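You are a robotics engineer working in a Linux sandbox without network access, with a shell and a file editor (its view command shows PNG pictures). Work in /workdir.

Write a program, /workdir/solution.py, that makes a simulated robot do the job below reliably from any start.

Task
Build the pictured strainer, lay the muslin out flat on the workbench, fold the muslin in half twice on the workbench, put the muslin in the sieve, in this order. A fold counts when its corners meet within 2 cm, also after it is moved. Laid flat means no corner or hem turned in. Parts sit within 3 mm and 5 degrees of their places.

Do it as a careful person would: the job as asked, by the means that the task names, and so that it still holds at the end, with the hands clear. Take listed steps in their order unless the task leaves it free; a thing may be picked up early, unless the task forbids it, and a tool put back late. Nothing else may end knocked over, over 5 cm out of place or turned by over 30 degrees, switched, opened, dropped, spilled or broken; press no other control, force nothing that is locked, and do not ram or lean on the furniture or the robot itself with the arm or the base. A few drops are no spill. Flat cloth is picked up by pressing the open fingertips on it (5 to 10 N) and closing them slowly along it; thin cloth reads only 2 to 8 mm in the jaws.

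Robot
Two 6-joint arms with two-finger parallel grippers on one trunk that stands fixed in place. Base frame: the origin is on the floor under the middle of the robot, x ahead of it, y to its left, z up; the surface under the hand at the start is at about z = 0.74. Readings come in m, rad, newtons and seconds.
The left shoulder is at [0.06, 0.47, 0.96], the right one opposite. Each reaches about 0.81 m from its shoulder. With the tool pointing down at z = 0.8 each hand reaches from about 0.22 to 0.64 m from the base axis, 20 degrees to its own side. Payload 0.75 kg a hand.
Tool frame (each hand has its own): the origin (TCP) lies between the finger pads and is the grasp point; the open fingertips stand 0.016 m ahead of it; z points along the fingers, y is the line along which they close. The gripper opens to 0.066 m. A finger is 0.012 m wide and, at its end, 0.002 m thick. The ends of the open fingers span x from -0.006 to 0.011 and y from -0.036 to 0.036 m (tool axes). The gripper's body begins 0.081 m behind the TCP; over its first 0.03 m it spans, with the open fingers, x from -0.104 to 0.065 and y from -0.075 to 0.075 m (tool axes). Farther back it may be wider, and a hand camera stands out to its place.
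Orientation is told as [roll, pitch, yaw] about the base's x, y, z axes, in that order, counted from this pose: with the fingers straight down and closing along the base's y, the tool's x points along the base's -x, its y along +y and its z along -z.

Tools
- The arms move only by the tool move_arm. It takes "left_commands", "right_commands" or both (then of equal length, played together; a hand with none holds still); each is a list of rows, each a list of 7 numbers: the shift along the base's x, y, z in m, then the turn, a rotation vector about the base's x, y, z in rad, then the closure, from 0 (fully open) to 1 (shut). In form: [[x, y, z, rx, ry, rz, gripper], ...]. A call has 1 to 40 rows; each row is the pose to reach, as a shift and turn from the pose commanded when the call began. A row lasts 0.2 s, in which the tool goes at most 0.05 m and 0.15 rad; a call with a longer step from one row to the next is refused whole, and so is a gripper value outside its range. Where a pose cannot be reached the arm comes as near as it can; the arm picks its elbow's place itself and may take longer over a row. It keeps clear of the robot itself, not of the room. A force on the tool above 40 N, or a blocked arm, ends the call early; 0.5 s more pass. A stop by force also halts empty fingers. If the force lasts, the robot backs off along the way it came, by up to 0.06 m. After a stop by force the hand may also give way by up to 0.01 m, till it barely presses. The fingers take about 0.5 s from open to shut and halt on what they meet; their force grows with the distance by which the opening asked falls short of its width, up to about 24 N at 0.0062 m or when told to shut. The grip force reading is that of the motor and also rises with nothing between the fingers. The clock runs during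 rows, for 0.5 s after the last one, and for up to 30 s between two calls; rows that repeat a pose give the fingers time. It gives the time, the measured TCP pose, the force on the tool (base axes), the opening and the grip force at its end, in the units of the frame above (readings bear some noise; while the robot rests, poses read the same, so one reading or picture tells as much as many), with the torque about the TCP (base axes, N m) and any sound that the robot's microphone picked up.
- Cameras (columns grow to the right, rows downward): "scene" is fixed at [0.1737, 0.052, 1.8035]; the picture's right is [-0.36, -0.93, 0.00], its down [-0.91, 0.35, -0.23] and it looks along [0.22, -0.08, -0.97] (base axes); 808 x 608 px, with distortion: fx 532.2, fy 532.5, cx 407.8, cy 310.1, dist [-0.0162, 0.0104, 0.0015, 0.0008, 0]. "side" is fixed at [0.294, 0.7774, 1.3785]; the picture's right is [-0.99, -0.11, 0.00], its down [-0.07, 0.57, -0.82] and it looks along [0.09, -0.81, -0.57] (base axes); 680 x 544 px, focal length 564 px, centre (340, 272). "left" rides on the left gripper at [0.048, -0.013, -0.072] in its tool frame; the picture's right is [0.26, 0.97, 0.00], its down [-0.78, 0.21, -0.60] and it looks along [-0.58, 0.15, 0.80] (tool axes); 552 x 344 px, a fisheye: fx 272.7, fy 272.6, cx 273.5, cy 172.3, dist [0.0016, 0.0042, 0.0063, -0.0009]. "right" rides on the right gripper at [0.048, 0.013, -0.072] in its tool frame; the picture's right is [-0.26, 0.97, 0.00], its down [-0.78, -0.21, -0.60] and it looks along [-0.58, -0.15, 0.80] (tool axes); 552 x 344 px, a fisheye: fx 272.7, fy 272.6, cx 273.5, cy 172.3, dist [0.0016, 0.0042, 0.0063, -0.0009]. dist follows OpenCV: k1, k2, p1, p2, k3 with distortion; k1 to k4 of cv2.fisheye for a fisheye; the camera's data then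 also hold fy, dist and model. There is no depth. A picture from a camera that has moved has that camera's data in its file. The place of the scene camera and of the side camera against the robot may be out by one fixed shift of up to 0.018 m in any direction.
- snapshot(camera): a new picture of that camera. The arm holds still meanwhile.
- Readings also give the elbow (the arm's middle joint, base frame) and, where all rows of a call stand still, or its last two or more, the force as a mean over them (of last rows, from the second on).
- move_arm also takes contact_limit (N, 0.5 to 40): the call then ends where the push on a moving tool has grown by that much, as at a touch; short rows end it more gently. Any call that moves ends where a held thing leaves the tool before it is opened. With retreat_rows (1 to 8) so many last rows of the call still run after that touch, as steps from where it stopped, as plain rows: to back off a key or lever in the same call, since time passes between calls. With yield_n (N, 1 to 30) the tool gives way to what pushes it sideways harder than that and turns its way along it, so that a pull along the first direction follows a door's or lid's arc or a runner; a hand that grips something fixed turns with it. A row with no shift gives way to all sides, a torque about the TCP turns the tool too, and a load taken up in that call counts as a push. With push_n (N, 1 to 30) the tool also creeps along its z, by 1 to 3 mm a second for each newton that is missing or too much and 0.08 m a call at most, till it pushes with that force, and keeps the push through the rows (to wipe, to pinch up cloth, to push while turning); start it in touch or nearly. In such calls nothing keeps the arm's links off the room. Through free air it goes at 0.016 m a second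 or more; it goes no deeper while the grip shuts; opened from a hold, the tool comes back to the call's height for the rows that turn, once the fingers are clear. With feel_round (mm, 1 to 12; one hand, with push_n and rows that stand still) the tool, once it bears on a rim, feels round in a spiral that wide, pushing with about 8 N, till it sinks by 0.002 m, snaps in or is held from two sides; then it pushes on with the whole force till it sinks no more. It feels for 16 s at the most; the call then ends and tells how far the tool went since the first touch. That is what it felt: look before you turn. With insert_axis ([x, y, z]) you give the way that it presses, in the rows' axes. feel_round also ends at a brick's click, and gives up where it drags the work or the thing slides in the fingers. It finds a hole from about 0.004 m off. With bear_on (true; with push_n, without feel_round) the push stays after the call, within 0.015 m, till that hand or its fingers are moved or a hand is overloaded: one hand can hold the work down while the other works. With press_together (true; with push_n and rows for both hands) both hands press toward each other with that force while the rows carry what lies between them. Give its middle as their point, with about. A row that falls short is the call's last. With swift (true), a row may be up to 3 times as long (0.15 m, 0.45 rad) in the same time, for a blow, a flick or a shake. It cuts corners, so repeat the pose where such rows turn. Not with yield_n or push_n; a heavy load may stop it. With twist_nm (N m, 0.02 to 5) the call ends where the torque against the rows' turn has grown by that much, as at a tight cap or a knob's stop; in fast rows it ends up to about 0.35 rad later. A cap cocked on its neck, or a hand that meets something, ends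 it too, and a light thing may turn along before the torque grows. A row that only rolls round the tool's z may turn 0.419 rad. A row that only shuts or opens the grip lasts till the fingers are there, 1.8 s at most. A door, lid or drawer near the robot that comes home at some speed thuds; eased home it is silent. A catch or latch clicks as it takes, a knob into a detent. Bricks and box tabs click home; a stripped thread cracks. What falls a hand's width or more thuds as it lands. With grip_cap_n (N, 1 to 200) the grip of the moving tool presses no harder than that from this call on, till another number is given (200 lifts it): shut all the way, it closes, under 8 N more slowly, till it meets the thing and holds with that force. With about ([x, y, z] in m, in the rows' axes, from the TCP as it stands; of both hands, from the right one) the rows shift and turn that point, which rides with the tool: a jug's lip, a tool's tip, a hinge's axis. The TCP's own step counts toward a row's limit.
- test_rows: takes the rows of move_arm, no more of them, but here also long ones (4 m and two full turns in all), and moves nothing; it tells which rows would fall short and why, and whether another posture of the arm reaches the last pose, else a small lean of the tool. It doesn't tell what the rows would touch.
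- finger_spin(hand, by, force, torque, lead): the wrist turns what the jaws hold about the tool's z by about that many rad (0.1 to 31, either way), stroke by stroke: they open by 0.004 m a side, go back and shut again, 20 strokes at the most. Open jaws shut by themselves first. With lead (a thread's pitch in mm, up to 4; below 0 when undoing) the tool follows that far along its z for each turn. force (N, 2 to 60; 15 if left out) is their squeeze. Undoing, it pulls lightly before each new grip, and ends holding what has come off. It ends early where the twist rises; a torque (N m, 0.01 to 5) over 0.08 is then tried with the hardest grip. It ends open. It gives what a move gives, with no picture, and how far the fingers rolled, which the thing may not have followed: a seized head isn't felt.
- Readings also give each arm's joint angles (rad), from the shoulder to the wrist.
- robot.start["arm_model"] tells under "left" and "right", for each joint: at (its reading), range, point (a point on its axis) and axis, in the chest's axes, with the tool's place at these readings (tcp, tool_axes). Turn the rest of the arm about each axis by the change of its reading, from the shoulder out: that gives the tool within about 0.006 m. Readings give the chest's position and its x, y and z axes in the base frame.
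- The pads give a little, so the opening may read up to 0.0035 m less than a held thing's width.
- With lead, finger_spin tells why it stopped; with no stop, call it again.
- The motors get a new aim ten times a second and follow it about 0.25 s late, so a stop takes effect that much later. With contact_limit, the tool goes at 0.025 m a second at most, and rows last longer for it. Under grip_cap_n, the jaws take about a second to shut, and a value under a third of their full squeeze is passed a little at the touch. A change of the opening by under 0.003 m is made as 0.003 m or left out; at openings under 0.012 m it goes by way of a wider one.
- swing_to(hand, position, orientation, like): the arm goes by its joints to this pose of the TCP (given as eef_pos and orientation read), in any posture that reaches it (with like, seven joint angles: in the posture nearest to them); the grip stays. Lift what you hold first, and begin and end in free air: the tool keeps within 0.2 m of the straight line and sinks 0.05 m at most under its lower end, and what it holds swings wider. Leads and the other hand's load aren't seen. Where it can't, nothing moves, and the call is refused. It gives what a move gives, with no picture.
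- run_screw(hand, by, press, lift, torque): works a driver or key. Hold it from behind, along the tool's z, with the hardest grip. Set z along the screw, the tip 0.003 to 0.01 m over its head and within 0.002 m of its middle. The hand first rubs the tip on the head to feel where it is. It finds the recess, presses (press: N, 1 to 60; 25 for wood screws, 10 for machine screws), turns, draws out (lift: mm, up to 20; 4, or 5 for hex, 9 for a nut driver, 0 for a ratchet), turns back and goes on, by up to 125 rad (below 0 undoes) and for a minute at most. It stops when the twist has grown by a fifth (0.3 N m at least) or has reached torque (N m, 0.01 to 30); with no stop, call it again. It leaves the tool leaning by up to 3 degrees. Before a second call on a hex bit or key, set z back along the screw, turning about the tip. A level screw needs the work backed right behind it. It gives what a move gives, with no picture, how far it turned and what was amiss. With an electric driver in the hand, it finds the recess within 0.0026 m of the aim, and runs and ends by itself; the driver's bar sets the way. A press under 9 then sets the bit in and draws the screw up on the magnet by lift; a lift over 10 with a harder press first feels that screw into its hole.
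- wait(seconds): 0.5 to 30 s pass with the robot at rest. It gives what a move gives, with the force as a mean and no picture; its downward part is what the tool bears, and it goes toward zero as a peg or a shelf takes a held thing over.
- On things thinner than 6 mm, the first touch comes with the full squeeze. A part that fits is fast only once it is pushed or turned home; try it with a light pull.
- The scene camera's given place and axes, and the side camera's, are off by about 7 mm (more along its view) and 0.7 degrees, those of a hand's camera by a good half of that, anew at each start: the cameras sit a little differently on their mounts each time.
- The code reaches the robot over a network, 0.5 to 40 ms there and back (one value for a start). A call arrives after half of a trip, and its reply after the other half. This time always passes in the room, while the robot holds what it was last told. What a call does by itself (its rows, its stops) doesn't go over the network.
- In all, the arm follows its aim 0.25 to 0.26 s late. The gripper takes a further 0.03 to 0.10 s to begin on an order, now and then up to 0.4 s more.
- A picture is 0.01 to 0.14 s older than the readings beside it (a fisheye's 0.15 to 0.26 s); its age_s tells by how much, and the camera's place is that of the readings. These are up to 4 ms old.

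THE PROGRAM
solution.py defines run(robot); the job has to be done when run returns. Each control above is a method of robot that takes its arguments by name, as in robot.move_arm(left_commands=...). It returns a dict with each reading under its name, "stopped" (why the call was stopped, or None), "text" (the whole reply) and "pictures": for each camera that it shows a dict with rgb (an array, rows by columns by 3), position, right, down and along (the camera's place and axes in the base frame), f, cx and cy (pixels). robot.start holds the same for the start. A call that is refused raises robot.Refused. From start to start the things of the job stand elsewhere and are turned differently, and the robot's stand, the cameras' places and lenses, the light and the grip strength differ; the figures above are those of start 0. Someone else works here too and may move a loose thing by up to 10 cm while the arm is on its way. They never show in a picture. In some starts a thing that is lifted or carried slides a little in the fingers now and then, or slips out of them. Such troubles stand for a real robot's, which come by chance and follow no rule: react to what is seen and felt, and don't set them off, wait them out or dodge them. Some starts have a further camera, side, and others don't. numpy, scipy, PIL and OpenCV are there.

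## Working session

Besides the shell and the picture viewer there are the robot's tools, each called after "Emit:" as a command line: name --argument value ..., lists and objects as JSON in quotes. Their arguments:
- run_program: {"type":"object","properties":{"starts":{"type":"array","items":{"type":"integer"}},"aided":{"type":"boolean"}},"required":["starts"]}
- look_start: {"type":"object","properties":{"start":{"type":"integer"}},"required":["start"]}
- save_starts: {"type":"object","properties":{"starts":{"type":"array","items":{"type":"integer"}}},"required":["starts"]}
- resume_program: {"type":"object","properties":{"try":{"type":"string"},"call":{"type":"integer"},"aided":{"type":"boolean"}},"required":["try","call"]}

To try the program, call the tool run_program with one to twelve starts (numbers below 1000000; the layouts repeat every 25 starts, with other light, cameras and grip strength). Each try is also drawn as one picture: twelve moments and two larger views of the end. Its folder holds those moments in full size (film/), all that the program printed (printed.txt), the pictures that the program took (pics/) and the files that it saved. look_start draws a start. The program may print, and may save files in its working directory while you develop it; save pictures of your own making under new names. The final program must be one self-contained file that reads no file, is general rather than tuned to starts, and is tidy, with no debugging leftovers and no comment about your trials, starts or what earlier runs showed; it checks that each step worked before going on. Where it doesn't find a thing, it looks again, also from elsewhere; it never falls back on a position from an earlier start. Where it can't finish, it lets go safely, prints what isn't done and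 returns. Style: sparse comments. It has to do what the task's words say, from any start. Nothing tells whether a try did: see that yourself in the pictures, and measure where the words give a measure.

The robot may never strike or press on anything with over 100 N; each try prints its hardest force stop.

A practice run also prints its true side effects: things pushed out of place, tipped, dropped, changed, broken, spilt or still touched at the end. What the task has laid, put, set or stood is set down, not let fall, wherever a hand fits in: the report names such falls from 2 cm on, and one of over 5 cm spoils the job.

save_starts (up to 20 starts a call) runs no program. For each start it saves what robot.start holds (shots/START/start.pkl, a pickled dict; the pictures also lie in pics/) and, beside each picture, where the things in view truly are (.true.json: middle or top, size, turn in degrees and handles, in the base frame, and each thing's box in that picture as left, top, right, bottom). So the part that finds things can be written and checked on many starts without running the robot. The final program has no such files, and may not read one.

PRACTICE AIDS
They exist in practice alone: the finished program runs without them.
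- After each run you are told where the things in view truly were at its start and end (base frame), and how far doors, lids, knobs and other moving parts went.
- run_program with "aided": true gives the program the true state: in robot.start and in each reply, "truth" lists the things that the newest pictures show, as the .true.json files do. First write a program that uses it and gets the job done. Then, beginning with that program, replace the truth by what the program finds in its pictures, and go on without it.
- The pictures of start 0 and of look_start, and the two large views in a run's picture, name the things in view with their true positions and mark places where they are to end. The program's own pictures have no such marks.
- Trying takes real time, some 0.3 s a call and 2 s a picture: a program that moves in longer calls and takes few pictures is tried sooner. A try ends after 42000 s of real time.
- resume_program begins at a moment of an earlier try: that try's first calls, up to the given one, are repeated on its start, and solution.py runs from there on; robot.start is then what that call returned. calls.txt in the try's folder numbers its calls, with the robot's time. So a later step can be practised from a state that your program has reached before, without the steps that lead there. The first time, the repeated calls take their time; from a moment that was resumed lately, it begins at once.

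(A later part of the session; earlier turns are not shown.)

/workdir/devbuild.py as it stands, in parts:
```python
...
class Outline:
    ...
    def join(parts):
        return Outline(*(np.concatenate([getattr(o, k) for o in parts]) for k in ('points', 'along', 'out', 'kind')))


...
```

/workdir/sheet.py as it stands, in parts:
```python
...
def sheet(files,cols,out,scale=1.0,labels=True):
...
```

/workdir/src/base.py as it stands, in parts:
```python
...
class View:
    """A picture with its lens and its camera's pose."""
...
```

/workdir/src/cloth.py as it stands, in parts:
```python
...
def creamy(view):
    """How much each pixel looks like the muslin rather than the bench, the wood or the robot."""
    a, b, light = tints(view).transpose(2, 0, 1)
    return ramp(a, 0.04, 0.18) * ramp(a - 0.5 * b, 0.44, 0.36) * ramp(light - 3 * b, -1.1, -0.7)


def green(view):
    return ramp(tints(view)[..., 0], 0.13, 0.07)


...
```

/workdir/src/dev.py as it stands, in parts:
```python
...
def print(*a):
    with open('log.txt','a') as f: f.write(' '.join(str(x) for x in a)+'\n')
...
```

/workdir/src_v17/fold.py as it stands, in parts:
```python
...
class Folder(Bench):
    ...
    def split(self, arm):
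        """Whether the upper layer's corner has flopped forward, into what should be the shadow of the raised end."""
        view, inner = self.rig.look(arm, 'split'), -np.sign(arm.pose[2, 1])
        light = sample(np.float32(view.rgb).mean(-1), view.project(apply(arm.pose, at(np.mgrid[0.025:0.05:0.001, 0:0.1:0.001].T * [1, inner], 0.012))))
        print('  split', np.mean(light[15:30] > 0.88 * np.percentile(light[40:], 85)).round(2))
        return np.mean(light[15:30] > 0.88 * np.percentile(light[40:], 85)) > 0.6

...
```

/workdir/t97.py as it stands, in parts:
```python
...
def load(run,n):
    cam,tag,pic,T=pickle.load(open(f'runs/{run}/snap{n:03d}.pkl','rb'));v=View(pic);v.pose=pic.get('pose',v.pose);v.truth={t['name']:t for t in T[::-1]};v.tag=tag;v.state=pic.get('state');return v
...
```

```bash
cd /workdir; cat src/arm.py; cat flib.py
```

```text
HAND = 0.2
UPPER, FORE, KINK = np.hypot(0.06, 0.3), 0.3, np.arctan2(0.06, 0.3)
LOW = np.array([-2.9, -1.7, 0.45, -2.9, -1.7, -2.9])
HIGH = np.array([2.9, 1.19, 2.95, 2.9, 2.1, 2.9])
STICTION = np.array([3.0, 18.0, 7.0, 1.0, 4.0, 3.5]) * 1e-3
STIFFNESS = np.array([60.0, 150.0, 330.0, 30.0, 60.0, 30.0])
PAD = np.array([0.0025, 0.0, 0.0])


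def spin(axis, a):
    c, s = np.cos(a), np.sin(a)
    return np.array([[c, 0, s], [0, 1, 0], [-s, 0, c]] if axis == 1 else [[c, -s, 0], [s, c, 0], [0, 0, 1]])


def between(A, B, t):
    return frame(rot(t * rotvec(B[:3, :3] @ A[:3, :3].T)) @ A[:3, :3], A[:3, 3] + t * (B[:3, 3] - A[:3, 3]))


def apart(A, B):
    return norm(B[:3, 3] - A[:3, 3]), norm(rotvec(B[:3, :3] @ A[:3, :3].T))


def shifted(T, d):
    return frame(T[:3, :3], T[:3, 3] + d)


class Arm:
    """One arm's kinematics and state. Poses are those of the pads' middle, with the joints' errors taken out."""

    def __init__(self, name, start):
        self.name, self.side = name, 1 if name == 'left' else -1
        self.shoulder = np.array(start['arm_model'][name]['point'][1]) + start['chest position']
        self.errors = np.zeros(6)
        self.read(start)
        self.aim, self.synced = self.told, False
        self.bias, self.stiction, self.drag = np.array([0, 0.005, 0.002, 0, 0.001, 0]), STICTION.copy(), np.zeros(6)
        self.grip = float(np.clip(1 - self.width / GAPE, 0, 1))
        self.mount = self.nominal = inv(self.pose) @ View(start['pictures'][name]).pose

    def read(self, reply):
        n, s = self.name, -self.side
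        self.told = told = frame(Rotation.from_euler('xyz', reply[n + '_orientation']).as_matrix() @ DOWN, reply[n + '_eef_pos'])
        joints = np.array(reply[n + '_joint angles'])[[0, 1, 3, 4, 5, 6]] * [s, 1, 1, s, 1, s]
        self.q = self.ik(shifted(told, told[:3, :3] @ PAD), joints)
        if np.abs(self.q - joints).max() > 0.02:
            self.q = joints
        self.force = np.array(reply[n + '_force'])
        self.width = reply[n + '_width']

    def chain(self, q):
        """Shoulder, elbow and wrist points, and the tool's pose."""
        R = spin(2, q[0]) @ spin(1, q[1])
        elbow = self.shoulder + R @ [0.06, 0.0, 0.3]
        R = R @ spin(1, q[2])
        wrist = elbow + FORE * R[:, 2]
        R = R @ spin(2, q[3]) @ spin(1, q[4]) @ spin(2, q[5])
        return np.array([self.shoulder, elbow, wrist]), frame(R, wrist + R @ (PAD + [0, 0, HAND]))

    def fk(self, q):
        return self.chain(q)[1]

    def ik(self, T, near=None):
        near, most = (np.zeros(6), 2.3) if near is None else (near, np.pi / 2)
        w = apply(T, -PAD - [0, 0, HAND]) - self.shoulder
        bend = np.arccos(np.clip((w @ w - UPPER ** 2 - FORE ** 2) / (2 * UPPER * FORE), -1, 1))
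        lift = np.arctan2(np.hypot(w[0], w[1]), w[2]) - np.arctan2(FORE * np.sin(bend), UPPER + FORE * np.cos(bend))
        M = (spin(2, heading(w)) @ spin(1, lift + bend)).T @ T[:3, :3]
        pitch, roll = np.arccos(np.clip(M[2, 2], -1, 1)), np.arctan2(M[1, 2], M[0, 2])
        if abs(wrap(roll - near[3])) > most:
            pitch, roll = -pitch, roll + np.pi
        roll = near[3] + wrap(roll - near[3])
        twist = heading(((spin(2, roll) @ spin(1, pitch)).T @ M)[:, 0])
        return np.array([heading(w), lift - KINK, bend + KINK, roll, pitch, near[5] + wrap(twist - near[5])])

    def reaches(self, T, margin=0.0):
        q = self.ik(T) - self.errors
        return bool(np.all(q > LOW + margin) and np.all(q < HIGH - margin) and (q[4] > 0.3 or abs(np.sin(q[3]) * np.sin(q[4])) < 0.04))

    def awkward(self, R, p):
        """A cost for each of many poses: infinite out of range, and growing as the wrist straightens out of the arm's plane."""
        w = p - R @ (PAD + [0, 0, HAND]) - self.shoulder
        bend = np.arccos(np.clip((norm(w) ** 2 - UPPER ** 2 - FORE ** 2) / (2 * UPPER * FORE), -1, 1))
        lift = np.arctan2(norm(w[:, :2]), w[:, 2]) - np.arctan2(FORE * np.sin(bend), UPPER + FORE * np.cos(bend))
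        out = at(unit(w[:, :2]), 0.0)
        forearm = np.sin(lift + bend)[:, None] * out + np.cos(lift + bend)[:, None] * UP
        across = np.cross(UP, out)
        aside, under, along = (np.sum(R[:, :, 2] * axis, -1) for axis in (across, np.cross(across, forearm), forearm))
        pitch, roll = np.arccos(np.clip(along, -1, 1)), np.abs(np.arctan2(aside, under))
        least = np.select([np.abs(aside) < 0.012, roll < 1.9], [0.1, 0.38], np.inf)
        fine = (lift - KINK - self.errors[1] < HIGH[1]) & (least < pitch) & (pitch < HIGH[4] - 0.1)
        return np.where(fine, np.maximum(0.6 - pitch, 0) + 0.3 * np.maximum(roll - 0.8, 0), np.inf)

    @property
    def pose(self):
        return self.fk(self.q + self.errors)

    @property
    def p(self):
        return self.pose[:3, 3]

    @property
    def tip(self):
        return apply(self.pose, [0, 0, TIP])

    def sag(self, q):
        """How far the command must lead the joints against gravity."""
        joints, T = self.chain(q)
        out = np.hypot(*(np.vstack([joints, T[:3, 3]]) - self.shoulder)[:, :2].T)
        hand = 0.65 * out[2] + 0.35 * out[3]
        return -np.array([0, 0.032 * out[1] + 0.013 * out[2] + 0.04 * hand, 0.006 * out[2] + 0.018 * hand - 0.024 * out[1], 0, 0, 0])

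    def strain(self, q, force):
        """How far the command must lead the joints for the hand to push with a force."""
        torque = np.array([(self.fk(q + d) - self.fk(q))[:3, 3] @ force for d in np.eye(6) * 1e-6]) / 1e-6
        return torque / STIFFNESS

    def guess_aim(self, stuck, beyond=0.0):
        """After a stop or a row that fell short, the commanded pose can only be guessed from the joints."""
        C = self.fk(self.q + self.sag(self.q) + self.bias + stuck * self.stiction * self.drag)
        self.aim, self.synced = shifted(C, beyond * unit(C[:3, 3] - self.shoulder) - C[:3, :3] @ PAD), False

    def commands(self, poses, forces=None):
        """What to command so that the hand passes through these poses; also the joints' last goals and directions."""
        q, drag, out = self.q, np.zeros(6), []
        lead = self.ik(shifted(self.aim, self.aim[:3, :3] @ PAD), q) - q - self.sag(q) - self.bias
        lead = np.clip(lead, -self.stiction, self.stiction)
        for k, T in enumerate(poses):
            goal = self.ik(T, q + self.errors) - self.errors
            ahead = goal if forces is None else self.ik(shifted(T, 0.002 * unit(forces[k] - 1e-6 * UP)), q + self.errors) - self.errors
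            drag, q = np.where(np.abs(ahead - q) > 0.001, np.sign(ahead - q), drag), np.where(np.abs(goal - q) > 0.001, goal, q)
            c = q + self.sag(q) + self.bias + np.where(drag == 0, lead, self.stiction * drag)
            C = self.fk(c if forces is None else c + self.strain(q, forces[k]))
            out.append(shifted(C, -C[:3, :3] @ PAD))
        return out, q, drag

    def row(self, T, grip):
        return np.r_[(T - self.aim)[:3, 3], rotvec(T[:3, :3] @ self.aim[:3, :3].T), grip].tolist()

    def learn(self, start, goal, drag, gain):
        """Updates the friction model from where the joints came to rest in free air."""
        miss = gain * np.clip(goal - self.q, -0.6 * STICTION - 0.002, 0.6 * STICTION + 0.002) * (drag != 0)
        turned = (drag * self.drag < 0) * np.where(np.abs(goal - start) < 0.06, 0.5, 0.3)
        self.stiction = np.clip(self.stiction + turned * drag * miss, 0.4 * STICTION, 1.7 * STICTION)
        self.bias = np.clip(self.bias + (1 - turned) * miss, -0.01 - STICTION, 0.01 + STICTION)

    def bearing(self, p):
        return heading(np.asarray(p)[:2] - self.shoulder[:2])

    def hold(self, tip, yaw=None, lean=0.0, most=1.3):
        """Pose with the fingertips at a point and the closing line level, leaning out no more than the reach needs."""
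        yaw = self.bearing(tip) if yaw is None else yaw
        out = 1.0 if abs(wrap(yaw - self.bearing(tip))) <= np.pi / 2 else -1.0
        for a in np.arange(lean, max(most, lean) + 0.001, 0.03):
            R = spin(2, yaw) @ spin(1, -out * a) @ DOWN
            T = frame(R, tip - TIP * R[:, 2])
            if self.reaches(T):
                break
        return T


class Rig:
    """Moves the arms and takes pictures."""

    def __init__(self, robot):
        self.robot = robot
        self.left, self.right = self.arms = Arm('left', robot.start), Arm('right', robot.start)
        self.scene_pose, self.halted, self.clock = None, False, robot.start['clock']

    def other(self, arm):
        return self.left if arm is self.right else self.right

    def take(self, reply):
        self.clock = reply['clock']
        for arm in self.arms:
            arm.read(reply)
        return reply

    def play(self, plans, grips=None, forces=None, gain=0.8, **options):
        """Plays one pose a row for each arm in plans; grips and forces give its closures and pushes by row."""
        grips, forces = grips or {}, forces or {}
        aims = {arm: arm.commands(poses, forces.get(arm)) for arm, poses in plans.items()}
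        starts = {arm: arm.q for arm in plans}
        reply = self.send({arm: list(zip(aims[arm][0], grips.get(arm, [arm.grip] * len(plans[arm])))) for arm in plans}, **options)
        for arm, (_, goal, drag) in aims.items():
            free = gain and arm not in forces and not self.halted
            if free and arm.synced:
                arm.learn(starts[arm], goal, drag, gain)
            arm.drag = np.where(drag == 0, arm.drag, drag)
            if free and not arm.synced and np.all(drag[:3] != 0):
                arm.guess_aim(1.0)
        return reply

    def send(self, rows, dogged=False):
        """Commands rows of pose and closure. It goes on after a row that falls short, and when dogged after a stop too."""
        done, count, stops, overreach = 0, len(next(iter(rows.values()))), 0, 0.0
        while done < count:
            part, owners = {arm: [(arm.aim, arm.grip)] for arm in rows}, []
            for i in range(done, count):
                steps = [apart(part[arm][-1][0], rows[arm][i][0]) for arm in rows]
                n = int(np.ceil(max(max(d / 0.049, w / 0.147, 1e-3) for d, w in steps)))
                if len(owners) + n > 40:
                    break
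                for arm, way in part.items():
                    way += [(between(way[-1][0], rows[arm][i][0], j / n), rows[arm][i][1]) for j in range(1, n + 1)]
                owners += [i] * n
            commands = {arm.name + '_commands': [arm.row(*row) for row in way[1:]] for arm, way in part.items()}
            reply = self.take(self.robot.move_arm(**commands))
            short = [arm for arm in rows if arm.name + ' hand out of reach' in reply['text']]
            self.halted = bool(reply['stopped'] or short)
            row = self.halted and re.search(r'row (\d+)', reply['stopped'] or reply['text'].split('out of reach')[1])
            last = min(int(row[1]), len(owners)) if row else len(owners)
            for arm, way in part.items():
                arm.aim, arm.grip = way[last]
                if reply['stopped'] or arm in short:
                    arm.guess_aim(0.0 if reply['stopped'] else 0.5, overreach)
            done, stops = owners[last - 1] + 1, stops + bool(reply['stopped'])
            overreach = min(overreach + 0.004 * ('is stretched' in reply['text']), 0.012)
            if stops > 8 * dogged:
                break
        return reply

    def allows(self, arm, poses):
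        """Whether the robot would follow these poses, which it doesn't where it comes too near itself."""
        rows = [arm.row(T, arm.grip) for T in arm.commands(poses)[0]]
        return 'would fall short' not in self.robot.test_rows(**{arm.name + '_commands': rows})['text']

    def swing(self, arm, T):
        """Goes to a pose by an absolute command, so that the commanded pose is known again."""
        aim = arm.commands([T])[0][0]
        q = arm.ik(T) * [-arm.side, 1, 1, -arm.side, 1, -arm.side]
        angles = Rotation.from_matrix(aim[:3, :3] @ DOWN).as_euler('xyz')
        self.take(self.robot.swing_to(hand=arm.name, position=aim[:3, 3].tolist(), orientation=angles.tolist(),
                                      like=np.insert(q, 2, 0.0).tolist()))
        arm.aim, arm.synced = aim, True

    def move(self, paths, step=0.04, grip=None, rest=0, **options):
        """Leads each arm in paths through its poses; the arms pass them together and ease into the last."""
        paths = {arm: [arm.pose, *poses] for arm, poses in paths.items()}
        count = len(next(iter(paths.values())))
        spans = [max(max(d / step, w / max(0.125, 3 * step - 0.02), 1e-6) for d, w in (apart(*p[i:i + 2]) for p in paths.values()))
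                 for i in range(count - 1)]
        marks = np.r_[0, np.cumsum(spans)]
        ease = [e for e in (0.5, 0.12) if e < 0.7 * marks[-1] and e * step > 0.002]
        top = marks[-1] - (ease[0] if ease else 0)
        times = [*np.linspace(0, top, int(np.ceil(top)) + 1)[1:], *(marks[-1] - np.array([*ease[1:], 0] if ease else []))]
        times += [marks[-1]] * rest
        index = np.clip(np.searchsorted(marks, times) - 1, 0, count - 2)
        plans = {arm: [between(p[i], p[i + 1], (t - marks[i]) / spans[i]) for i, t in zip(index, times)]
                 for arm, p in paths.items()}
        return self.play(plans, None if grip is None else {arm: [grip] * len(times) for arm in plans}, **options)

    def go(self, arm, *poses, **options):
        return self.move({arm: poses}, **options)

    def ease_down(self, arm, goal):
        """Comes down to a pose so that every joint arrives turning as it would on the further way down."""
        q = arm.ik(goal, arm.q)
        turn = arm.ik(shifted(goal, -0.012 * UP), q) - q
        turn += np.where(turn < -1e-4, -0.007, 0.007)
        return self.play({arm: [arm.fk(q - turn * t) for t in (1, 1, 1, 0.8, 0.6, 0.4, 0.25, 0.13, 0.05, 0)]}, gain=0.55)

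    def jaws(self, widths, rows=1, **options):
        """Opens or shuts hands to these widths, evenly over so many rows."""
        ramps = {arm: np.linspace(arm.grip, np.clip(1 - w / GAPE, 0, 1), rows + 1)[1:] for arm, w in widths.items()}
        return self.send({arm: [(arm.aim, g) for g in ramp] for arm, ramp in ramps.items()}, **options)

    def look(self, arm=None):
        """A picture from a hand's camera or the scene camera, with the camera's calibrated pose."""
        name = arm.name if arm else 'scene'
        view = View(self.robot.snapshot(camera=name)['pictures'][name])
        if arm:
            view.pose = arm.pose @ arm.mount
        elif self.scene_pose is not None:
            view.pose = self.scene_pose
        return view
# offline Folder from a run's built.pkl
import sys,os,pickle,glob,json,numpy as np
P=print
from sheet import sheet
_src=open('/workdir/mock.py').read()
exec(open('/workdir/devbuild.py').read().replace('def run(robot)','def run_(robot)'))
exec(_src[_src.index('class Mock'):_src.index('robot=Mock()')])
print=P
def folder(run):
    global n;n=int(run.split("start")[1])%25
    job=Job(Mock());load_state(job,f'/workdir/runs/{run}/built.pkl');f=Folder(job);f.G=job.stand@inv(true_stand());return f
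def snaps(run,tags):
    for n in sorted(glob.glob(f'/workdir/runs/{run}/snap*.pkl')):
        cam,tag,pic,T=pickle.load(open(n,'rb'))
        if any(t in cam+':'+tag for t in tags):
            v=View(pic);v.pose=pic.get('pose',v.pose);v.truth={t['name']:t for t in T[::-1]};v.number=int(n[-7:-4]);v.tag=tag;v.cam=cam;v.state=pic.get('state');yield v
def tc(f,v):
    m=np.array(v.truth['muslin']['own_corners']);c=apply(f.G,m);c[:,2]=m[:,2];return c
def sync(f,v):
    s=v.truth.get('drip stand') or v.truth.get('sieve')
    if s and 'centre' in s: f.job.stand=f.G@level([*s['centre'][:2],np.radians(s['yaw']+90)],BOARD)
import re
def nums(s): return [int(x) for x in re.findall(r'-?\d+',s)]
def load(run,n):
    cam,tag,pic,T=pickle.load(open(f'/workdir/runs/{run}/snap{n:03d}.pkl','rb'));v=View(pic);v.pose=pic.get('pose',v.pose);v.truth={t['name']:t for t in T[::-1]};v.tag=tag;v.state=pic.get('state');v.cam=cam;v.number=n;return v
```

```bash
cd /workdir; cat runs/090_start226/pics/005_left.json; echo; cat > useq.py <<'E'
import sys,glob,json,re,numpy as np
def seq(run,s):
    d=f'runs/{run}_start{s}';out=[]
    T={int(l.split()[0]):float(l.split()[1]) for l in open(d+'/calls.txt') if l[0].isdigit()}
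    for j in glob.glob(d+'/pics/*.json'):
        n,cam=re.search(r'/(\d+)_(\w+)\.json',j).groups();J=json.load(open(j));out.append((int(n),cam,J,j[:-4]+'png'))
    out.sort(key=lambda x:x[0]);return out,T
if __name__=='__main__':
    o,T=seq(sys.argv[1],sys.argv[2])
    for n,cam,J,p in o[-int(sys.argv[3]):]: print(n,T.get(n),cam,np.round(J['position'],2) if cam!='scene' else '',np.round(J['along'],2) if cam!='scene' else '')
E
python3 useq.py 090 229 26; tail -32 runs/090_start229/calls.txt | tr '\n' ';'; tar xzOf bak_src.tgz final_v1.py | sed -n '/^class Scoop/,/def placed/p;/def carry/,/def over_sieve/p'
```

```text
{"position": [0.4183, 0.2816, 0.987], "right": [0.5008, 0.6334, -0.5899], "down": [0.6858, 0.1254, 0.7169], "along": [0.5282, -0.7635, -0.3716], "f": 272.7, "cx": 273.5, "cy": 172.3, "fy": 272.6, "dist": [0.0016, 0.0042, 0.0063, -0.0009], "model": "fisheye", "age_s": 0.192}
449 715.5 right [ 0.37 -0.38  0.87] [ 0.12  0.61 -0.78]
451 723.2 left [ 0.34 -0.02  0.85] [ 0.1  -0.72 -0.68]
452 724.6 right [ 0.35 -0.38  0.85] [ 0.12  0.6  -0.79]
453 727.2 scene  
455 728.1 left [ 0.33 -0.02  0.83] [ 0.1  -0.72 -0.68]
456 728.1 right [ 0.34 -0.38  0.84] [ 0.12  0.6  -0.79]
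460 738.4 scene  
462 741.2 right [ 0.35 -0.33  0.86] [ 0.58 -0.16 -0.8 ]
469 757.2 right [ 0.34 -0.17  0.86] [ 0.56 -0.16 -0.82]
470 757.2 scene  
472 758.2 right [ 0.34 -0.15  0.87] [ 0.56 -0.15 -0.82]
474 762.2 right [ 0.34 -0.12  0.86] [ 0.56 -0.15 -0.82]
476 770.6 right [ 0.34 -0.11  0.86] [ 0.56 -0.15 -0.82]
485 784.5 scene  
491 796.0 scene  
493 801.3 scene  
507 None scene  
509 None scene  
515 None scene  
516 None scene  
517 None scene  
524 None scene  
527 None left [0.21 0.01 0.85] [ 0.76 -0.15 -0.64]
531 None left [ 0.24 -0.07  0.82] [ 0.78 -0.21 -0.59]
537 None left [0.41 0.24 0.96] [ 0.52 -0.57 -0.64]
540 None scene  
472 758.2 s snapshot;473 761.1 s move_arm;474 762.2 s move_arm;475 769.2 s move_arm;476 770.6 s move_arm;477 773.4 s move_arm;478 773.4 s snapshot;479 773.5 s snapshot;480 774.0 s snapshot;481 777.1 s move_arm;482 778.5 s move_arm;483 782.2 s move_arm;484 783.1 s move_arm;485 784.5 s move_arm;486 787.3 s move_arm;487 787.3 s snapshot;488 791.2 s move_arm;489 794.0 s move_arm;490 794.0 s snapshot;491 796.0 s move_arm;492 799.1 s move_arm;493 801.3 s move_arm;494 801.4 s snapshot;495 804.1 s move_arm;496 807.4 s move_arm;497 815.6 s move_arm;498 819.0 s move_arm;499 820.1 s move_arm;500 820.1 s snapshot;501 821.9 s move_arm;502 824.5 s move_arm;503 824.6 s snapshot;class Scoop:
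    """A hand slanting along the bench's edge, so that its lower finger can dip beside it and pass under a jutting corner.

    The wrist may be nearly straight in this stance, so its joints are held still."""
    BITE, DROOP, STACK, ASKEW = 0.026, 0.009, 0.015, 0.35
    FINGER = np.array([[x * (0.0065 + 0.42 * back), y * (0.002 + 0.28 * back), -back] for x in (-1, 1) for y in (0, 1) for back in np.arange(0, 0.06, 0.002)])

    def __init__(self, arm, place, ahead, yaw, slant, roll):
        R = spin(2, yaw) @ spin(1, roll) @ rot([-slant, 0, 0]) @ DOWN
        self.arm, self.R, self.dip = arm, spin(2, heading(ahead)) @ R, min(-GAPE * R[2, 1] - self.STACK, self.DROOP - self.BITE * R[2, 2])
        finger, bite = self.FINGER @ R.T, (self.DROOP - self.dip) / R[2, 2]
        self.out, self.under = finger[finger[:, 2] < self.dip, 0].max() + 0.002, 0.012 + self.dip * R[1, 2] / R[2, 2]
        self.jut = 0.032 + 0.6 * max(self.out - 0.015, 0)
        self.q = arm.ik(self.placed(self.R, place - self.out * ahead, -self.dip))
        self.cost = 0.3 * self.out + 0.6 * max(self.out - 0.015, 0) - bite + 0.01 * (roll + abs(yaw - 0.6) - slant)

    @staticmethod
    def placed(R, xy, height, opening=GAPE):
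    def carry(self):
        """Lifts the packet by its loose corners and lays it in the sieve, with the hand slanting as it did when it took them."""
        arm, length, mesh = self.left, SIDE / np.sqrt(2) - 0.028, SEAT + MESH - BENCH
        way = unit(self.ahead - self.leftward)
        way = max(unit(np.array(CORNERS) @ self.job.stand[:2, :2].T), key=lambda d: d @ way)
        self.draw({arm: at(arm.tip, 0.0)}, way, [(0.01, length), (0, mesh + length + 0.06)], None, 0.025)
        self.grips[arm].face(way)
        end = at(self.job.stand[:2, 3] - (length / 2 - 0.026) * way - 0.006 * turned(way, np.pi / 2) - 0.01 * self.leftward - 0.015 * self.ahead, mesh)
        self.draw({arm: end}, way, [(length + 0.012, length + 0.06), (length + 0.012, length + 0.02)])
        self.draw({arm: end}, way, [(length + 0.008, length), (length - 0.02, length - 0.012), (0.35 * length, 0.5 * length), (0.008, 0.035)], way, 0.02)
        e, down = at(-unit(arm.pose[:2, 1]), 0.0), end + (BENCH + 0.01) * UP - arm.tip
        T = shifted(rocked(arm.pose, e, np.arcsin(-arm.pose[2, 1]) - 0.6), down)
        self.rig.go(arm, T, step=0.012)
        self.rig.look(arm)
        track = np.array([(0, 0), (0, 0), (10, 2), (22, 8), (32, 18), (36, 50)]) / 1000
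        self.rig.play({arm: [shifted(T, h * UP - d * e - 0.01 * T[:3, 1]) for d, h in track]}, {arm: [1 - 0.02 / GAPE] * len(track)}, gain=0, dogged=True)

    def over_sieve(self):
```

```bash
cd /workdir; cat > uev.py <<'E'
from useq import *
def events(run,s):
    o,T=seq(run,s);ev=[]
    for i,(n,cam,J,p) in enumerate(o):
        if n<150: continue
        if cam=='left':
            z=J['position'][2];a=J['along']
            alone=o[i-1][1]!='right' and (i+1==len(o) or o[i+1][1]!='right')
            if alone and a[0]>.55 and abs(a[1])<.5 and z<.875: ev.append(('L' if ev and ev[-1][0]=='B' and ev[-1][1]==i-1 else 'B',i))
            elif z>.92 and ev and ev[-1][0]=='L' and ev[-1][1]==i-1: ev.append(('S',i))
        if [x[1][0] for x in o[i:i+6]]==list('rrsrrr') : ev.append(('|F',i))
    return o,ev
if __name__=='__main__':
    for s in sys.argv[2:]:
        o,ev=events(sys.argv[1],s);print(s,' '.join(f'{k}{o[i][0]}' for k,i in ev),'end',o[-1][0])
E
python3 uev.py 090 $(seq 224 235); cat sheet.py
```

```text
224 |F486 |F1240 B1309 end 1318
225 |F296 end 446
226 |F347 B435 L439 S446 |F802 |F1007 B1072 L1076 B1096 L1100 S1106 |F1373 B1451 L1455 S1461 end 1479
227 B151 B175 |F336 |F789 B854 L858 S864 end 867
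228 B165 |F305 |F468 B540 L544 S550 |F1017 B1082 L1086 S1092 |F1222 B1287 L1291 S1297 |F1424 B1489 L1493 S1499 end 1515
229 |F316 |F462 B527 L531 S537 end 540
230 B212 |F386 B506 L510 |F799 B864 B891 end 900
231 |F283 |F964 |F1360 B1448 B1489 B1530 B1571 end 1581
232 |F287 B371 L375 S383 |F602 B670 L674 S681 end 684
233 |F367 |F535 B600 L604 S611 |F715 B783 L787 S794 |F1065 B1136 |F1366 B1444 L1448 S1455 end 1492
234 |F411 |F858 |F1117 |F1274 |F1462 end 1558
235 B161 |F306 end 361
import sys,cv2,numpy as np
def sheet(files,cols,out,scale=1.0,labels=True):
    ims=[cv2.imread(f) if isinstance(f,str) else f for f in files]
    ims=[cv2.resize(i,None,fx=scale,fy=scale,interpolation=cv2.INTER_AREA if scale<1 else cv2.INTER_CUBIC) for i in ims]
    h=max(i.shape[0] for i in ims);w=max(i.shape[1] for i in ims)
    rows=(len(ims)+cols-1)//cols
    S=np.zeros((rows*h,cols*w,3),np.uint8)
    for k,i in enumerate(ims):
        r,c=divmod(k,cols);S[r*h:r*h+i.shape[0],c*w:c*w+i.shape[1]]=i
        if labels:
            t=(files[k][-28:] if isinstance(files[k],str) else str(k)) if labels is True else str(labels[k])
            cv2.putText(S,t,(c*w+3,r*h+14),0,0.45,(0,0,0),3);cv2.putText(S,t,(c*w+3,r*h+14),0,0.45,(0,255,255),1)
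    cv2.imwrite(out,S)
if __name__=='__main__':
    sheet(sys.argv[4:],int(sys.argv[2]),sys.argv[1],float(sys.argv[3]))
```

```bash
cd /workdir; cat > uend.py <<'E'
from uev import *
from sheet import sheet
import cv2
SV={224:(.542,.132),225:(.524,.09),226:(.601,.04),227:(.542,.232),228:(.603,.058),229:(.488,.124),230:(.495,.172),232:(.546,.085),233:(.56,.091)}
def plan(J,p,xy,z,r=.14,n=300):
    g=np.linspace(r,-r,n);X,Y=np.meshgrid(g+xy[0],g+xy[1],indexing='ij');P=np.stack([X,Y,0*X+z],-1)-J['position']
    c=P@np.array([J['right'],J['down'],J['along']]).T
    uv=cv2.projectPoints(c.reshape(-1,3),np.zeros(3),np.zeros(3),np.array([[J['f'],0,J['cx']],[0,J['fy'],J['cy']],[0,0,1.]]),np.array(J['dist'],float))[0].reshape(n,n,2).astype('f')
    return cv2.remap(cv2.imread(p),uv[...,0],uv[...,1],cv2.INTER_CUBIC)
if __name__=='__main__':
    ims=[];L=[];hs=[]
    for s in SV:
        o,ev=events('090',s)
        idx=[i for k,i in ev if k=='S'] or [len(o)-2]
        for i in idx:
            ims.append(plan(o[i+1][2],o[i+1][3],SV[s],.89));L.append(f'{s} #{o[i+1][0]}'+(' acc' if i+2==len(o) else ''));hs.append(o[i][3])
    sheet(ims,5,'v/a.png',1,L);sheet(hs,5,'v/b.png',.6,L)
E
python3 uend.py
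```

```text
(no output)
```

View /workdir/v/a.png

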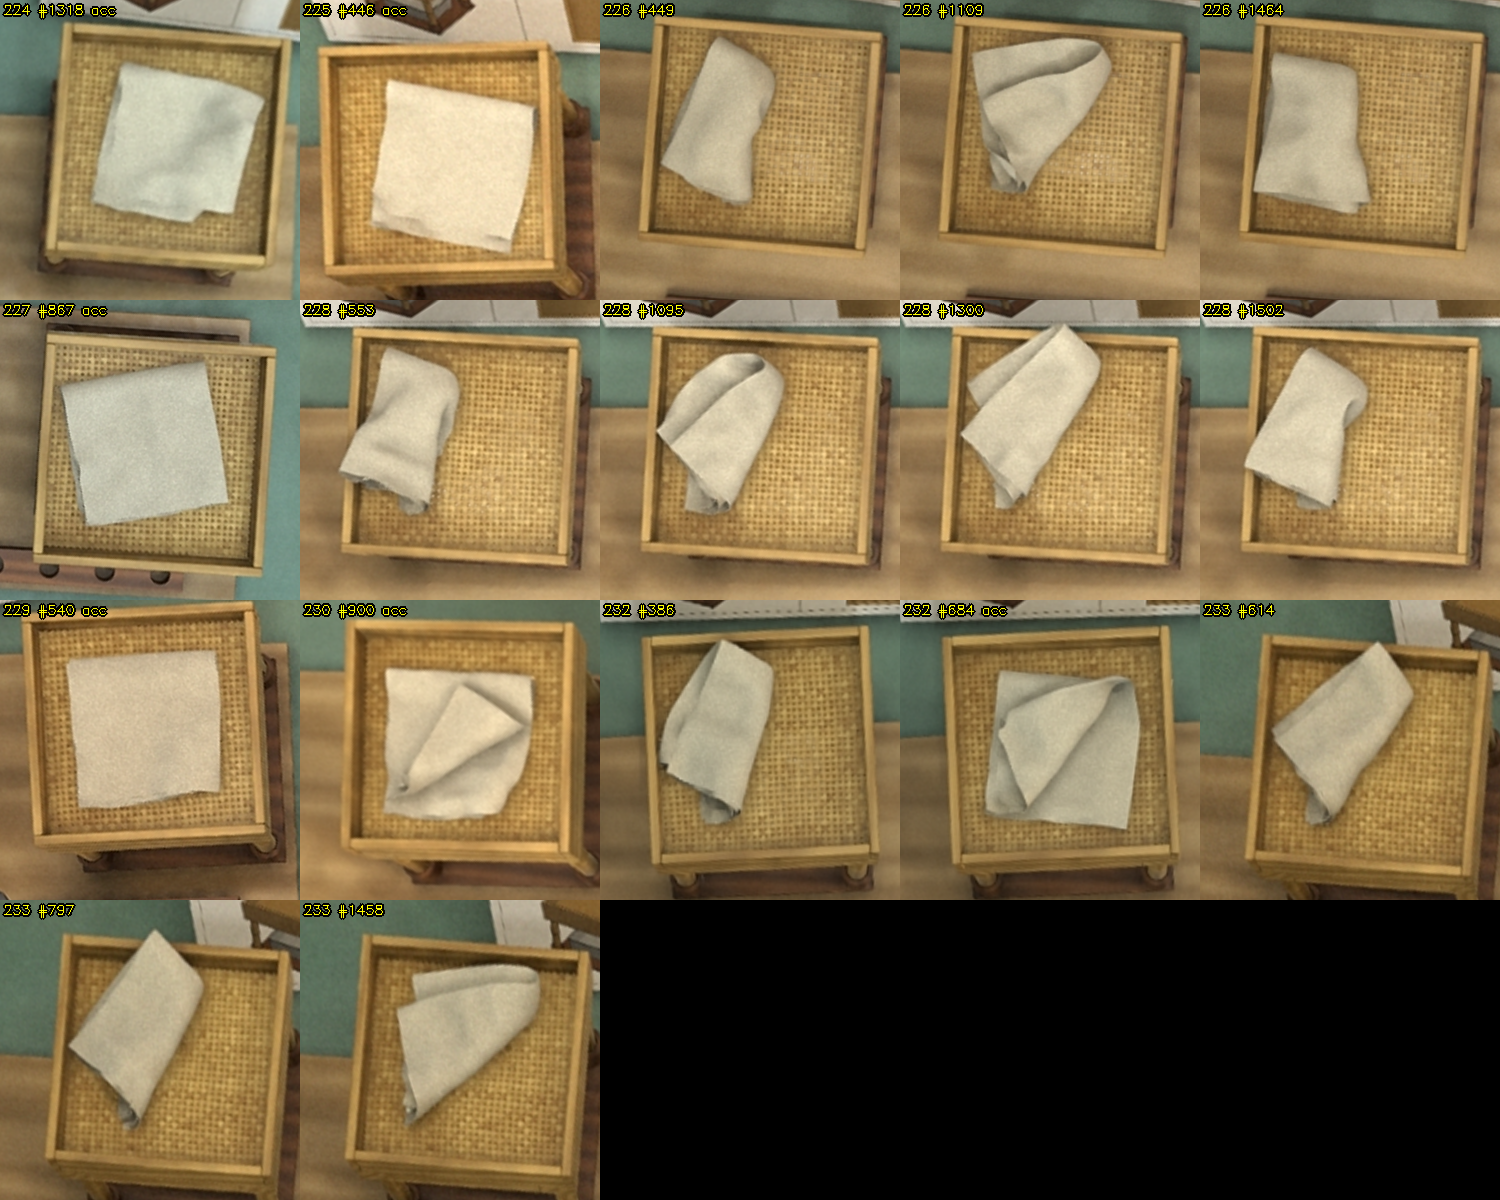

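```bash
cd /workdir; cat > t140.py <<'E'
from uend import *
ims=[];L=[]
for s,xy in ((234,(.3,-.27)),(231,(.34,-.24)),(224,(.33,-.17)),(230,(.33,-.08))):
    o,ev=events('090',s)
    for k,i in ev:
        if k!='|F': continue
        j=i+6
        while j<len(o) and o[j][1]!='right': j+=1
        print(s,o[i][0],''.join(x[1][0] for x in o[i+6:j]),[(x[0],*np.round(x[2]['position'],2).tolist()) for x in o[i+6:j-1] if x[1]=='left'])
        t=[m for m in range(i+8,j-1) if o[m+1][0]==o[m][0]+1 and o[m][1]==o[m+1][1]=='scene']
        if t: ims.append(plan(o[t[0]][2],o[t[0]][3],xy,.745,.16));L.append(f'{s} #{o[t[0]][0]}')
        if s in(234,231):
            for x in [x for x in o[i+6:j-1] if x[1]=='left'][:3]: ims.append(cv2.resize(cv2.imread(x[3])[:,104:448],(300,300)));L.append(f'{s} #{x[0]}')
sheet(ims,6,'v/a.png',.9,L)
E
python3 t140.py
```

```text
234 411 ssssssssssllsssllssss [(539, 0.19, -0.12, 0.88), (543, 0.2, -0.17, 0.88), (570, 0.19, -0.12, 0.88), (574, 0.2, -0.17, 0.88)]
234 858 sssssssssllsssllssss [(925, 0.19, -0.11, 0.88), (929, 0.2, -0.17, 0.88), (956, 0.19, -0.12, 0.89), (960, 0.2, -0.18, 0.88)]
234 1117 ssssssssssss []
234 1274 ssssssssslllssssss [(1341, 0.2, -0.12, 0.88), (1345, 0.2, -0.18, 0.87), (1352, 0.43, 0.1, 0.96)]
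234 1462 ssssssssslllssss [(1529, 0.19, -0.12, 0.88), (1533, 0.2, -0.17, 0.88), (1540, 0.43, 0.1, 0.96)]
231 283 ssssssss []
231 964 ssssssss []
231 1360 ssssssss []
224 486 ssssssssssss []
224 1240 sssssssssllls [(1305, 0.21, -0.05, 0.87), (1309, 0.22, -0.12, 0.87), (1315, 0.47, 0.23, 0.97)]
230 386 sssssssssllsssss [(506, 0.21, 0.03, 0.87), (510, 0.22, -0.03, 0.86)]
230 799 ssssssssslssllls [(864, 0.21, 0.03, 0.87), (887, 0.21, 0.03, 0.87), (891, 0.22, -0.03, 0.86), (897, 0.42, 0.27, 0.97)]
```

View /workdir/v/a.png

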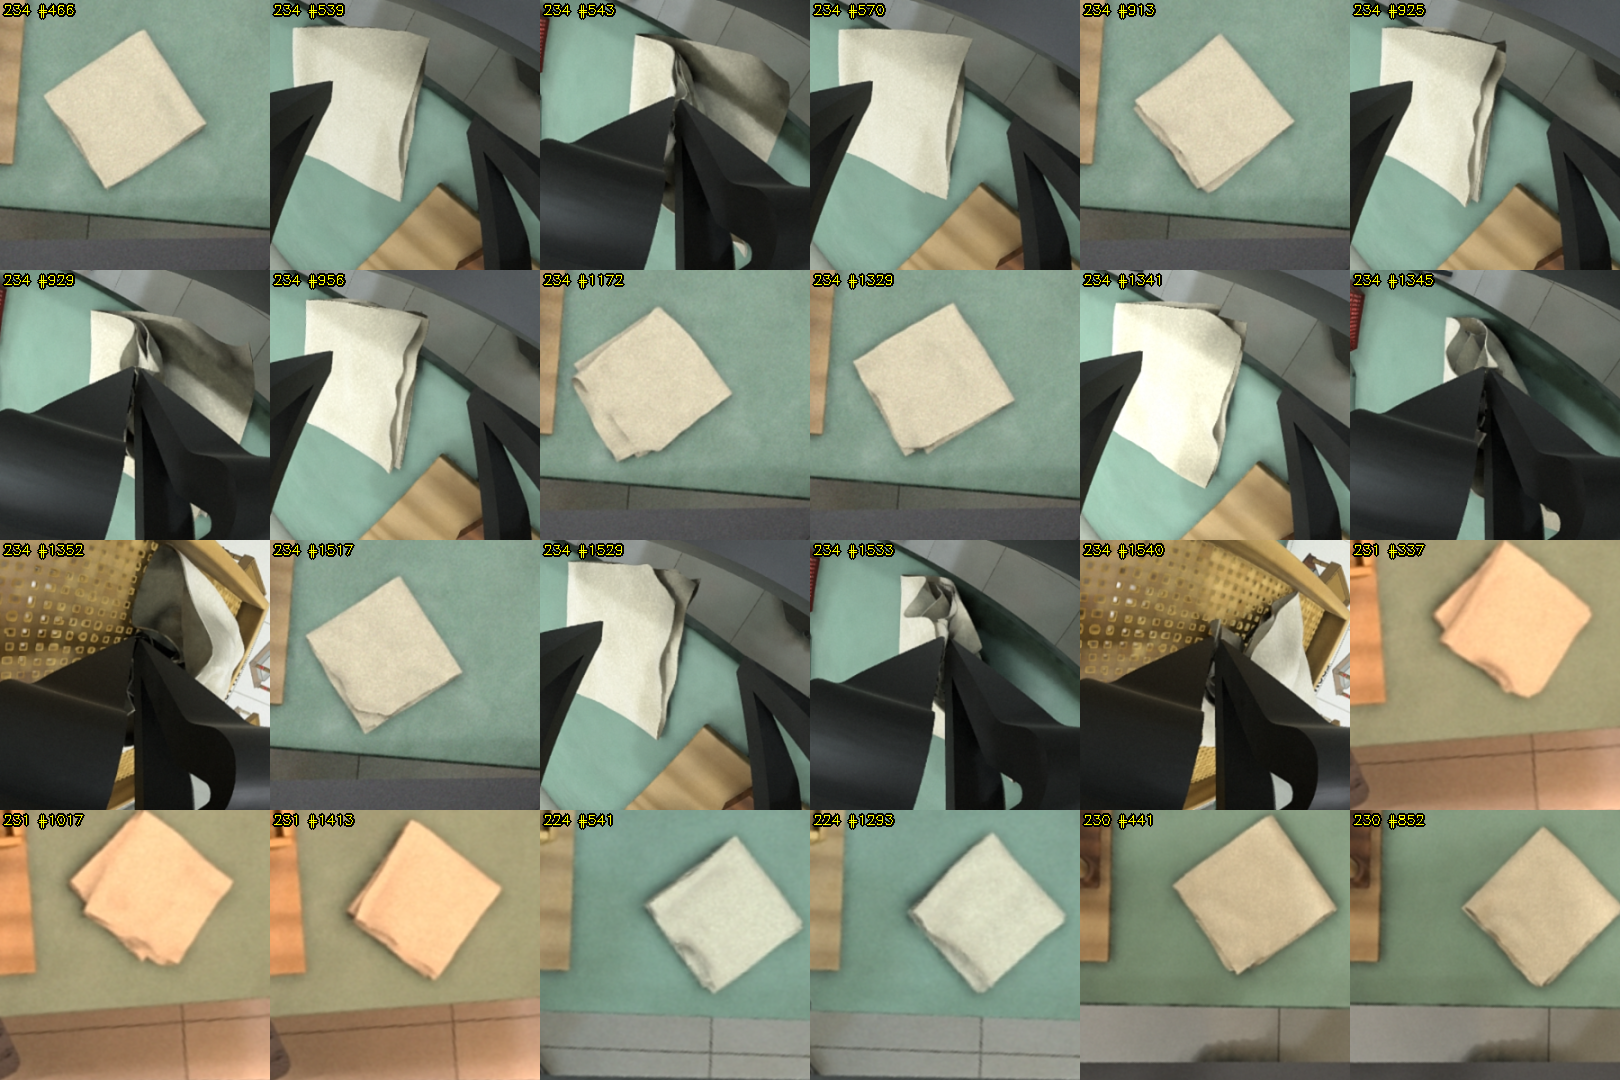

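```bash
cd /workdir; cat > t141.py <<'E'
from uend import *
ims=[];L=[]
for s,ns in ((231,(1448,1489,1530,1571)),(230,(506,510,864,887)),(226,(1072,1076,435)),(233,(1136,)),(234,(539,543,574,960))):
    for n in ns: ims.append(f'runs/090_start{s}/pics/{n:03d}_left.png');L.append(f'{s} #{n}')
sheet(ims,4,'v/a.png',.72,L)
o,T=seq('090',231);print([(x[0],x[1][0]) for x in o if x[0]>1405])
for x in o:
    if x[0] in (1448,1489): print(x[2]['position'],x[2]['along'])
o,T=seq('090',233);print([(x[0],x[1][0]) for x in o if 1170>x[0]>1120])
o,T=seq('090',230);print([(x[0],x[1][0]) for x in o if x[0]>850])
E
python3 t141.py; tail -45 runs/090_start231/calls.txt | tr '\n' ';'
```

```text
[(1407, 's'), (1413, 's'), (1414, 's'), (1415, 's'), (1417, 'r'), (1424, 's'), (1431, 's'), (1438, 's'), (1445, 's'), (1448, 'l'), (1456, 's'), (1458, 'r'), (1465, 's'), (1472, 's'), (1479, 's'), (1486, 's'), (1489, 'l'), (1497, 's'), (1499, 'r'), (1506, 's'), (1513, 's'), (1520, 's'), (1527, 's'), (1530, 'l'), (1538, 's'), (1540, 'r'), (1547, 's'), (1554, 's'), (1561, 's'), (1568, 's'), (1571, 'l'), (1580, 's'), (1581, 's')]
[0.2058, -0.1243, 0.8703] [0.6557, -0.1017, -0.7481]
[0.2074, -0.1248, 0.8701] [0.6543, -0.1043, -0.7491]
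[(1121, 's'), (1122, 's'), (1129, 's'), (1132, 'l'), (1136, 'l'), (1142, 'l'), (1145, 's'), (1146, 's'), (1159, 's'), (1160, 's'), (1161, 's'), (1162, 's'), (1164, 'r')]
[(852, 's'), (853, 's'), (854, 's'), (861, 's'), (864, 'l'), (877, 's'), (884, 's'), (887, 'l'), (891, 'l'), (897, 'l'), (900, 's')]
1503 2467.5 s move_arm;1504 2467.5 s snapshot;1505 2470.0 s move_arm;1506 2471.3 s move_arm;1507 2474.9 s move_arm;1508 2475.8 s move_arm;1509 2477.2 s move_arm;1510 2480.2 s move_arm;1511 2480.2 s snapshot;1512 2483.5 s move_arm;1513 2484.8 s move_arm;1514 2487.2 s move_arm;1515 2488.1 s move_arm;1516 2489.6 s move_arm;1517 2492.4 s move_arm;1518 2492.5 s snapshot;1519 2495.6 s move_arm;1520 2496.9 s move_arm;1521 2499.3 s move_arm;1522 2500.2 s move_arm;1523 2501.6 s move_arm;1524 2504.4 s move_arm;1525 2504.4 s snapshot;1526 2507.7 s move_arm;1527 2509.0 s move_arm;1528 2511.4 s move_arm;1529 2512.3 s move_arm;1530 2513.7 s move_arm;1531 2516.4 s move_arm;1532 2516.5 s snapshot;1533 2520.9 s move_arm;1534 2523.7 s move_arm;1535 2523.7 s snapshot;1536 2526.5 s move_arm;1537 2530.7 s move_arm;1538 2533.7 s move_arm;1539 2535.0 s move_arm;1540 2537.6 s move_arm;1541 2538.9 s move_arm;1542 2542.1 s move_arm;1543 2542.9 s move_arm;1544 2542.9 s snapshot;1545 2543.0 s snapshot;1546 2544.2 s move_arm;1547 2547.3 s move_arm;
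```

View /workdir/v/a.png

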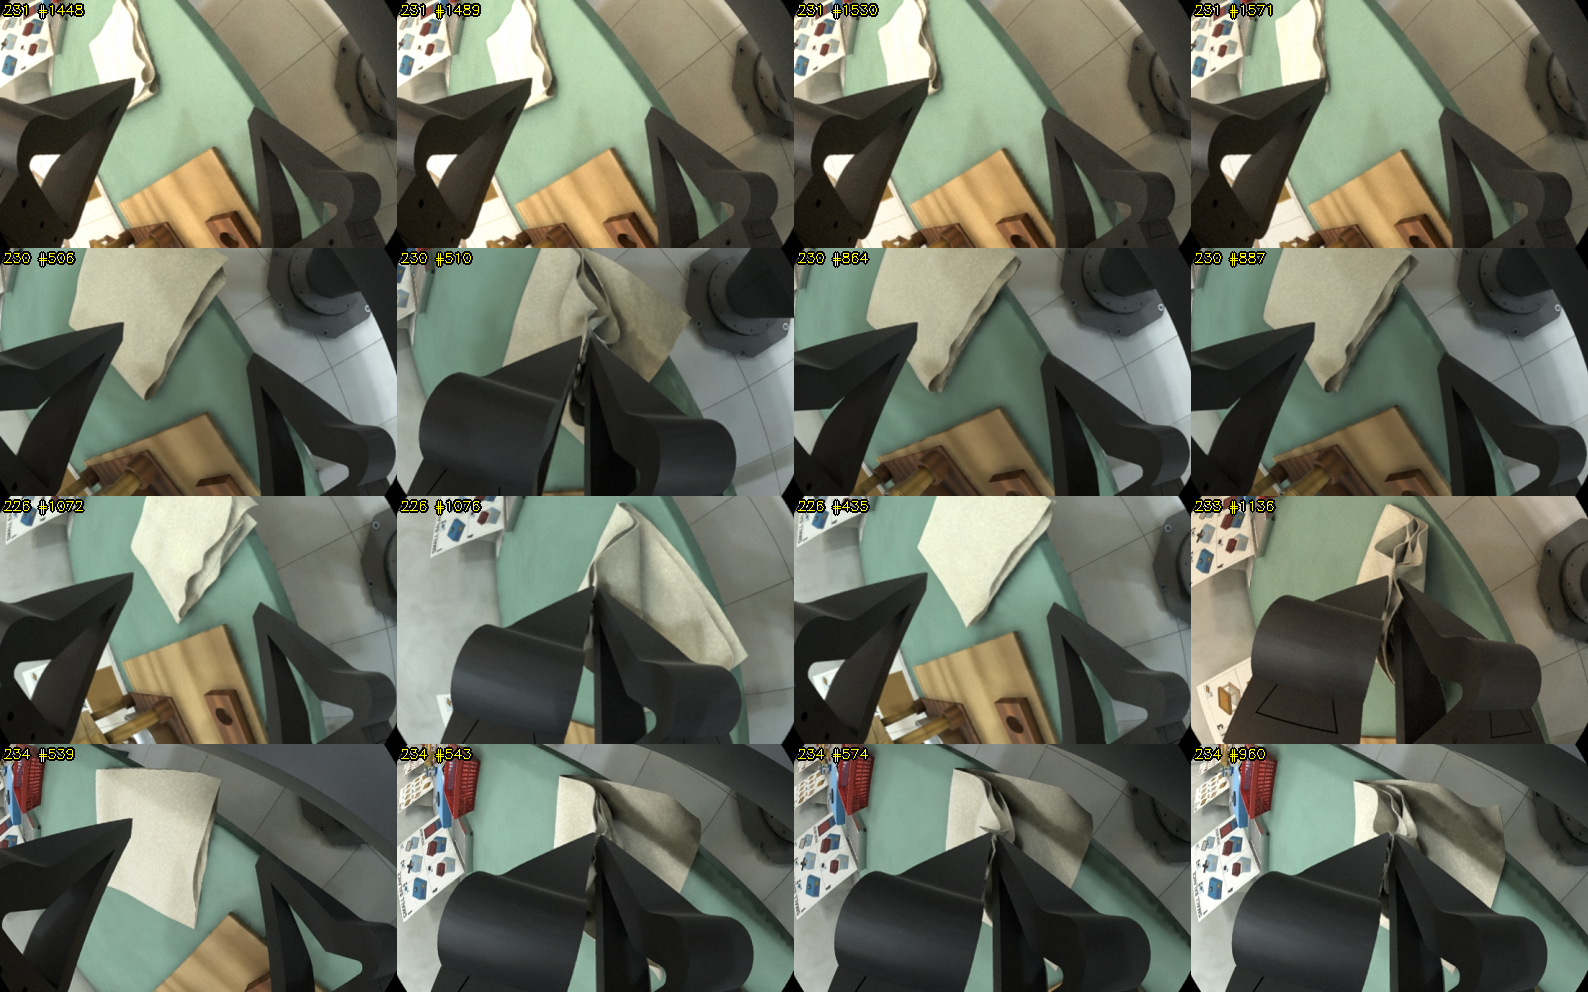

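```bash
cd /workdir; grep -h -A14 -E '^def (tints|creamy|green)' src/base.py src/edges.py src/parts.py src/calib.py src/cloth.py | head -70; cat > t142.py <<'E'
import json,glob,numpy as np,cv2
from sheet import sheet
from useq import seq
import final_v3 as S
def V(p):
    J=json.load(open(p[:-3]+'json'));J['rgb']=cv2.imread(p)[...,::-1].copy();return S.View(J)
if __name__=='__main__':
    ims=[];L=[]
    o,T=seq('090',231);sc=[x for x in o if x[1]=='scene']
    for x in [sc[0]]+[y for y in sc if y[0] in(337,1413,1431)]:
        v=V(x[3]);ims+=[cv2.imread(x[3]),np.uint8(255*np.stack([S.creamy(v),S.green(v),S.creamy(v)],-1))];L+=[x[0]]*2
    sheet(ims,4,'v/a.png',.5,L)
E
python3 t142.py
```

```text
def tints(view):
    """Redness, blueness and brightness of each pixel, counted from those of the green bench."""
    if not hasattr(view, 'tint'):
        log = np.log(cv2.GaussianBlur(view.rgb.astype(np.float32), (0, 0), 0.8) + 8)
        t = np.dstack([log[..., 0] - log[..., 1], log[..., 2] - log[..., 1], log[..., 1]])
        green = t[(t[..., 0] + t[..., 1] < -0.17) & (t[..., 0] < -0.05) & (t[..., 1] < 0.05) & (t[..., 2] > 4.0)]
        green = green if len(green) > 500 else np.float32([[-0.2, -0.14, 5.0]])
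        view.tint = t - np.median(green[green[:, 0] < np.percentile(green[:, 0], 5) + 0.13], 0)
    return view.tint


def ramp(value, low, high):
    return np.clip((value - low) / (high - low), 0, 1)


--
def creamy(view):
    """How much each pixel looks like the muslin rather than the bench, the wood or the robot."""
    a, b, light = tints(view).transpose(2, 0, 1)
    return ramp(a, 0.04, 0.18) * ramp(a - 0.5 * b, 0.44, 0.36) * ramp(light - 3 * b, -1.1, -0.7)


def green(view):
    return ramp(tints(view)[..., 0], 0.13, 0.07)


def largest(mask):
    labels, n = ndimage.label(cv2.morphologyEx(mask.astype(np.uint8), cv2.MORPH_OPEN, np.ones((3, 3), np.uint8)))
    return ndimage.binary_fill_holes(labels == 1 + np.argmax(np.bincount(labels.ravel())[1:])) if n else None


class Corner:
    """A point of a silhouette, the direction into the cloth, the outline's turn there, and the slant at which to pinch it."""

    def __init__(self, p, inward, turn=np.pi / 2, slant=0.0):
        self.p, self.inward, self.turn, self.slant = p, inward, turn, slant
```

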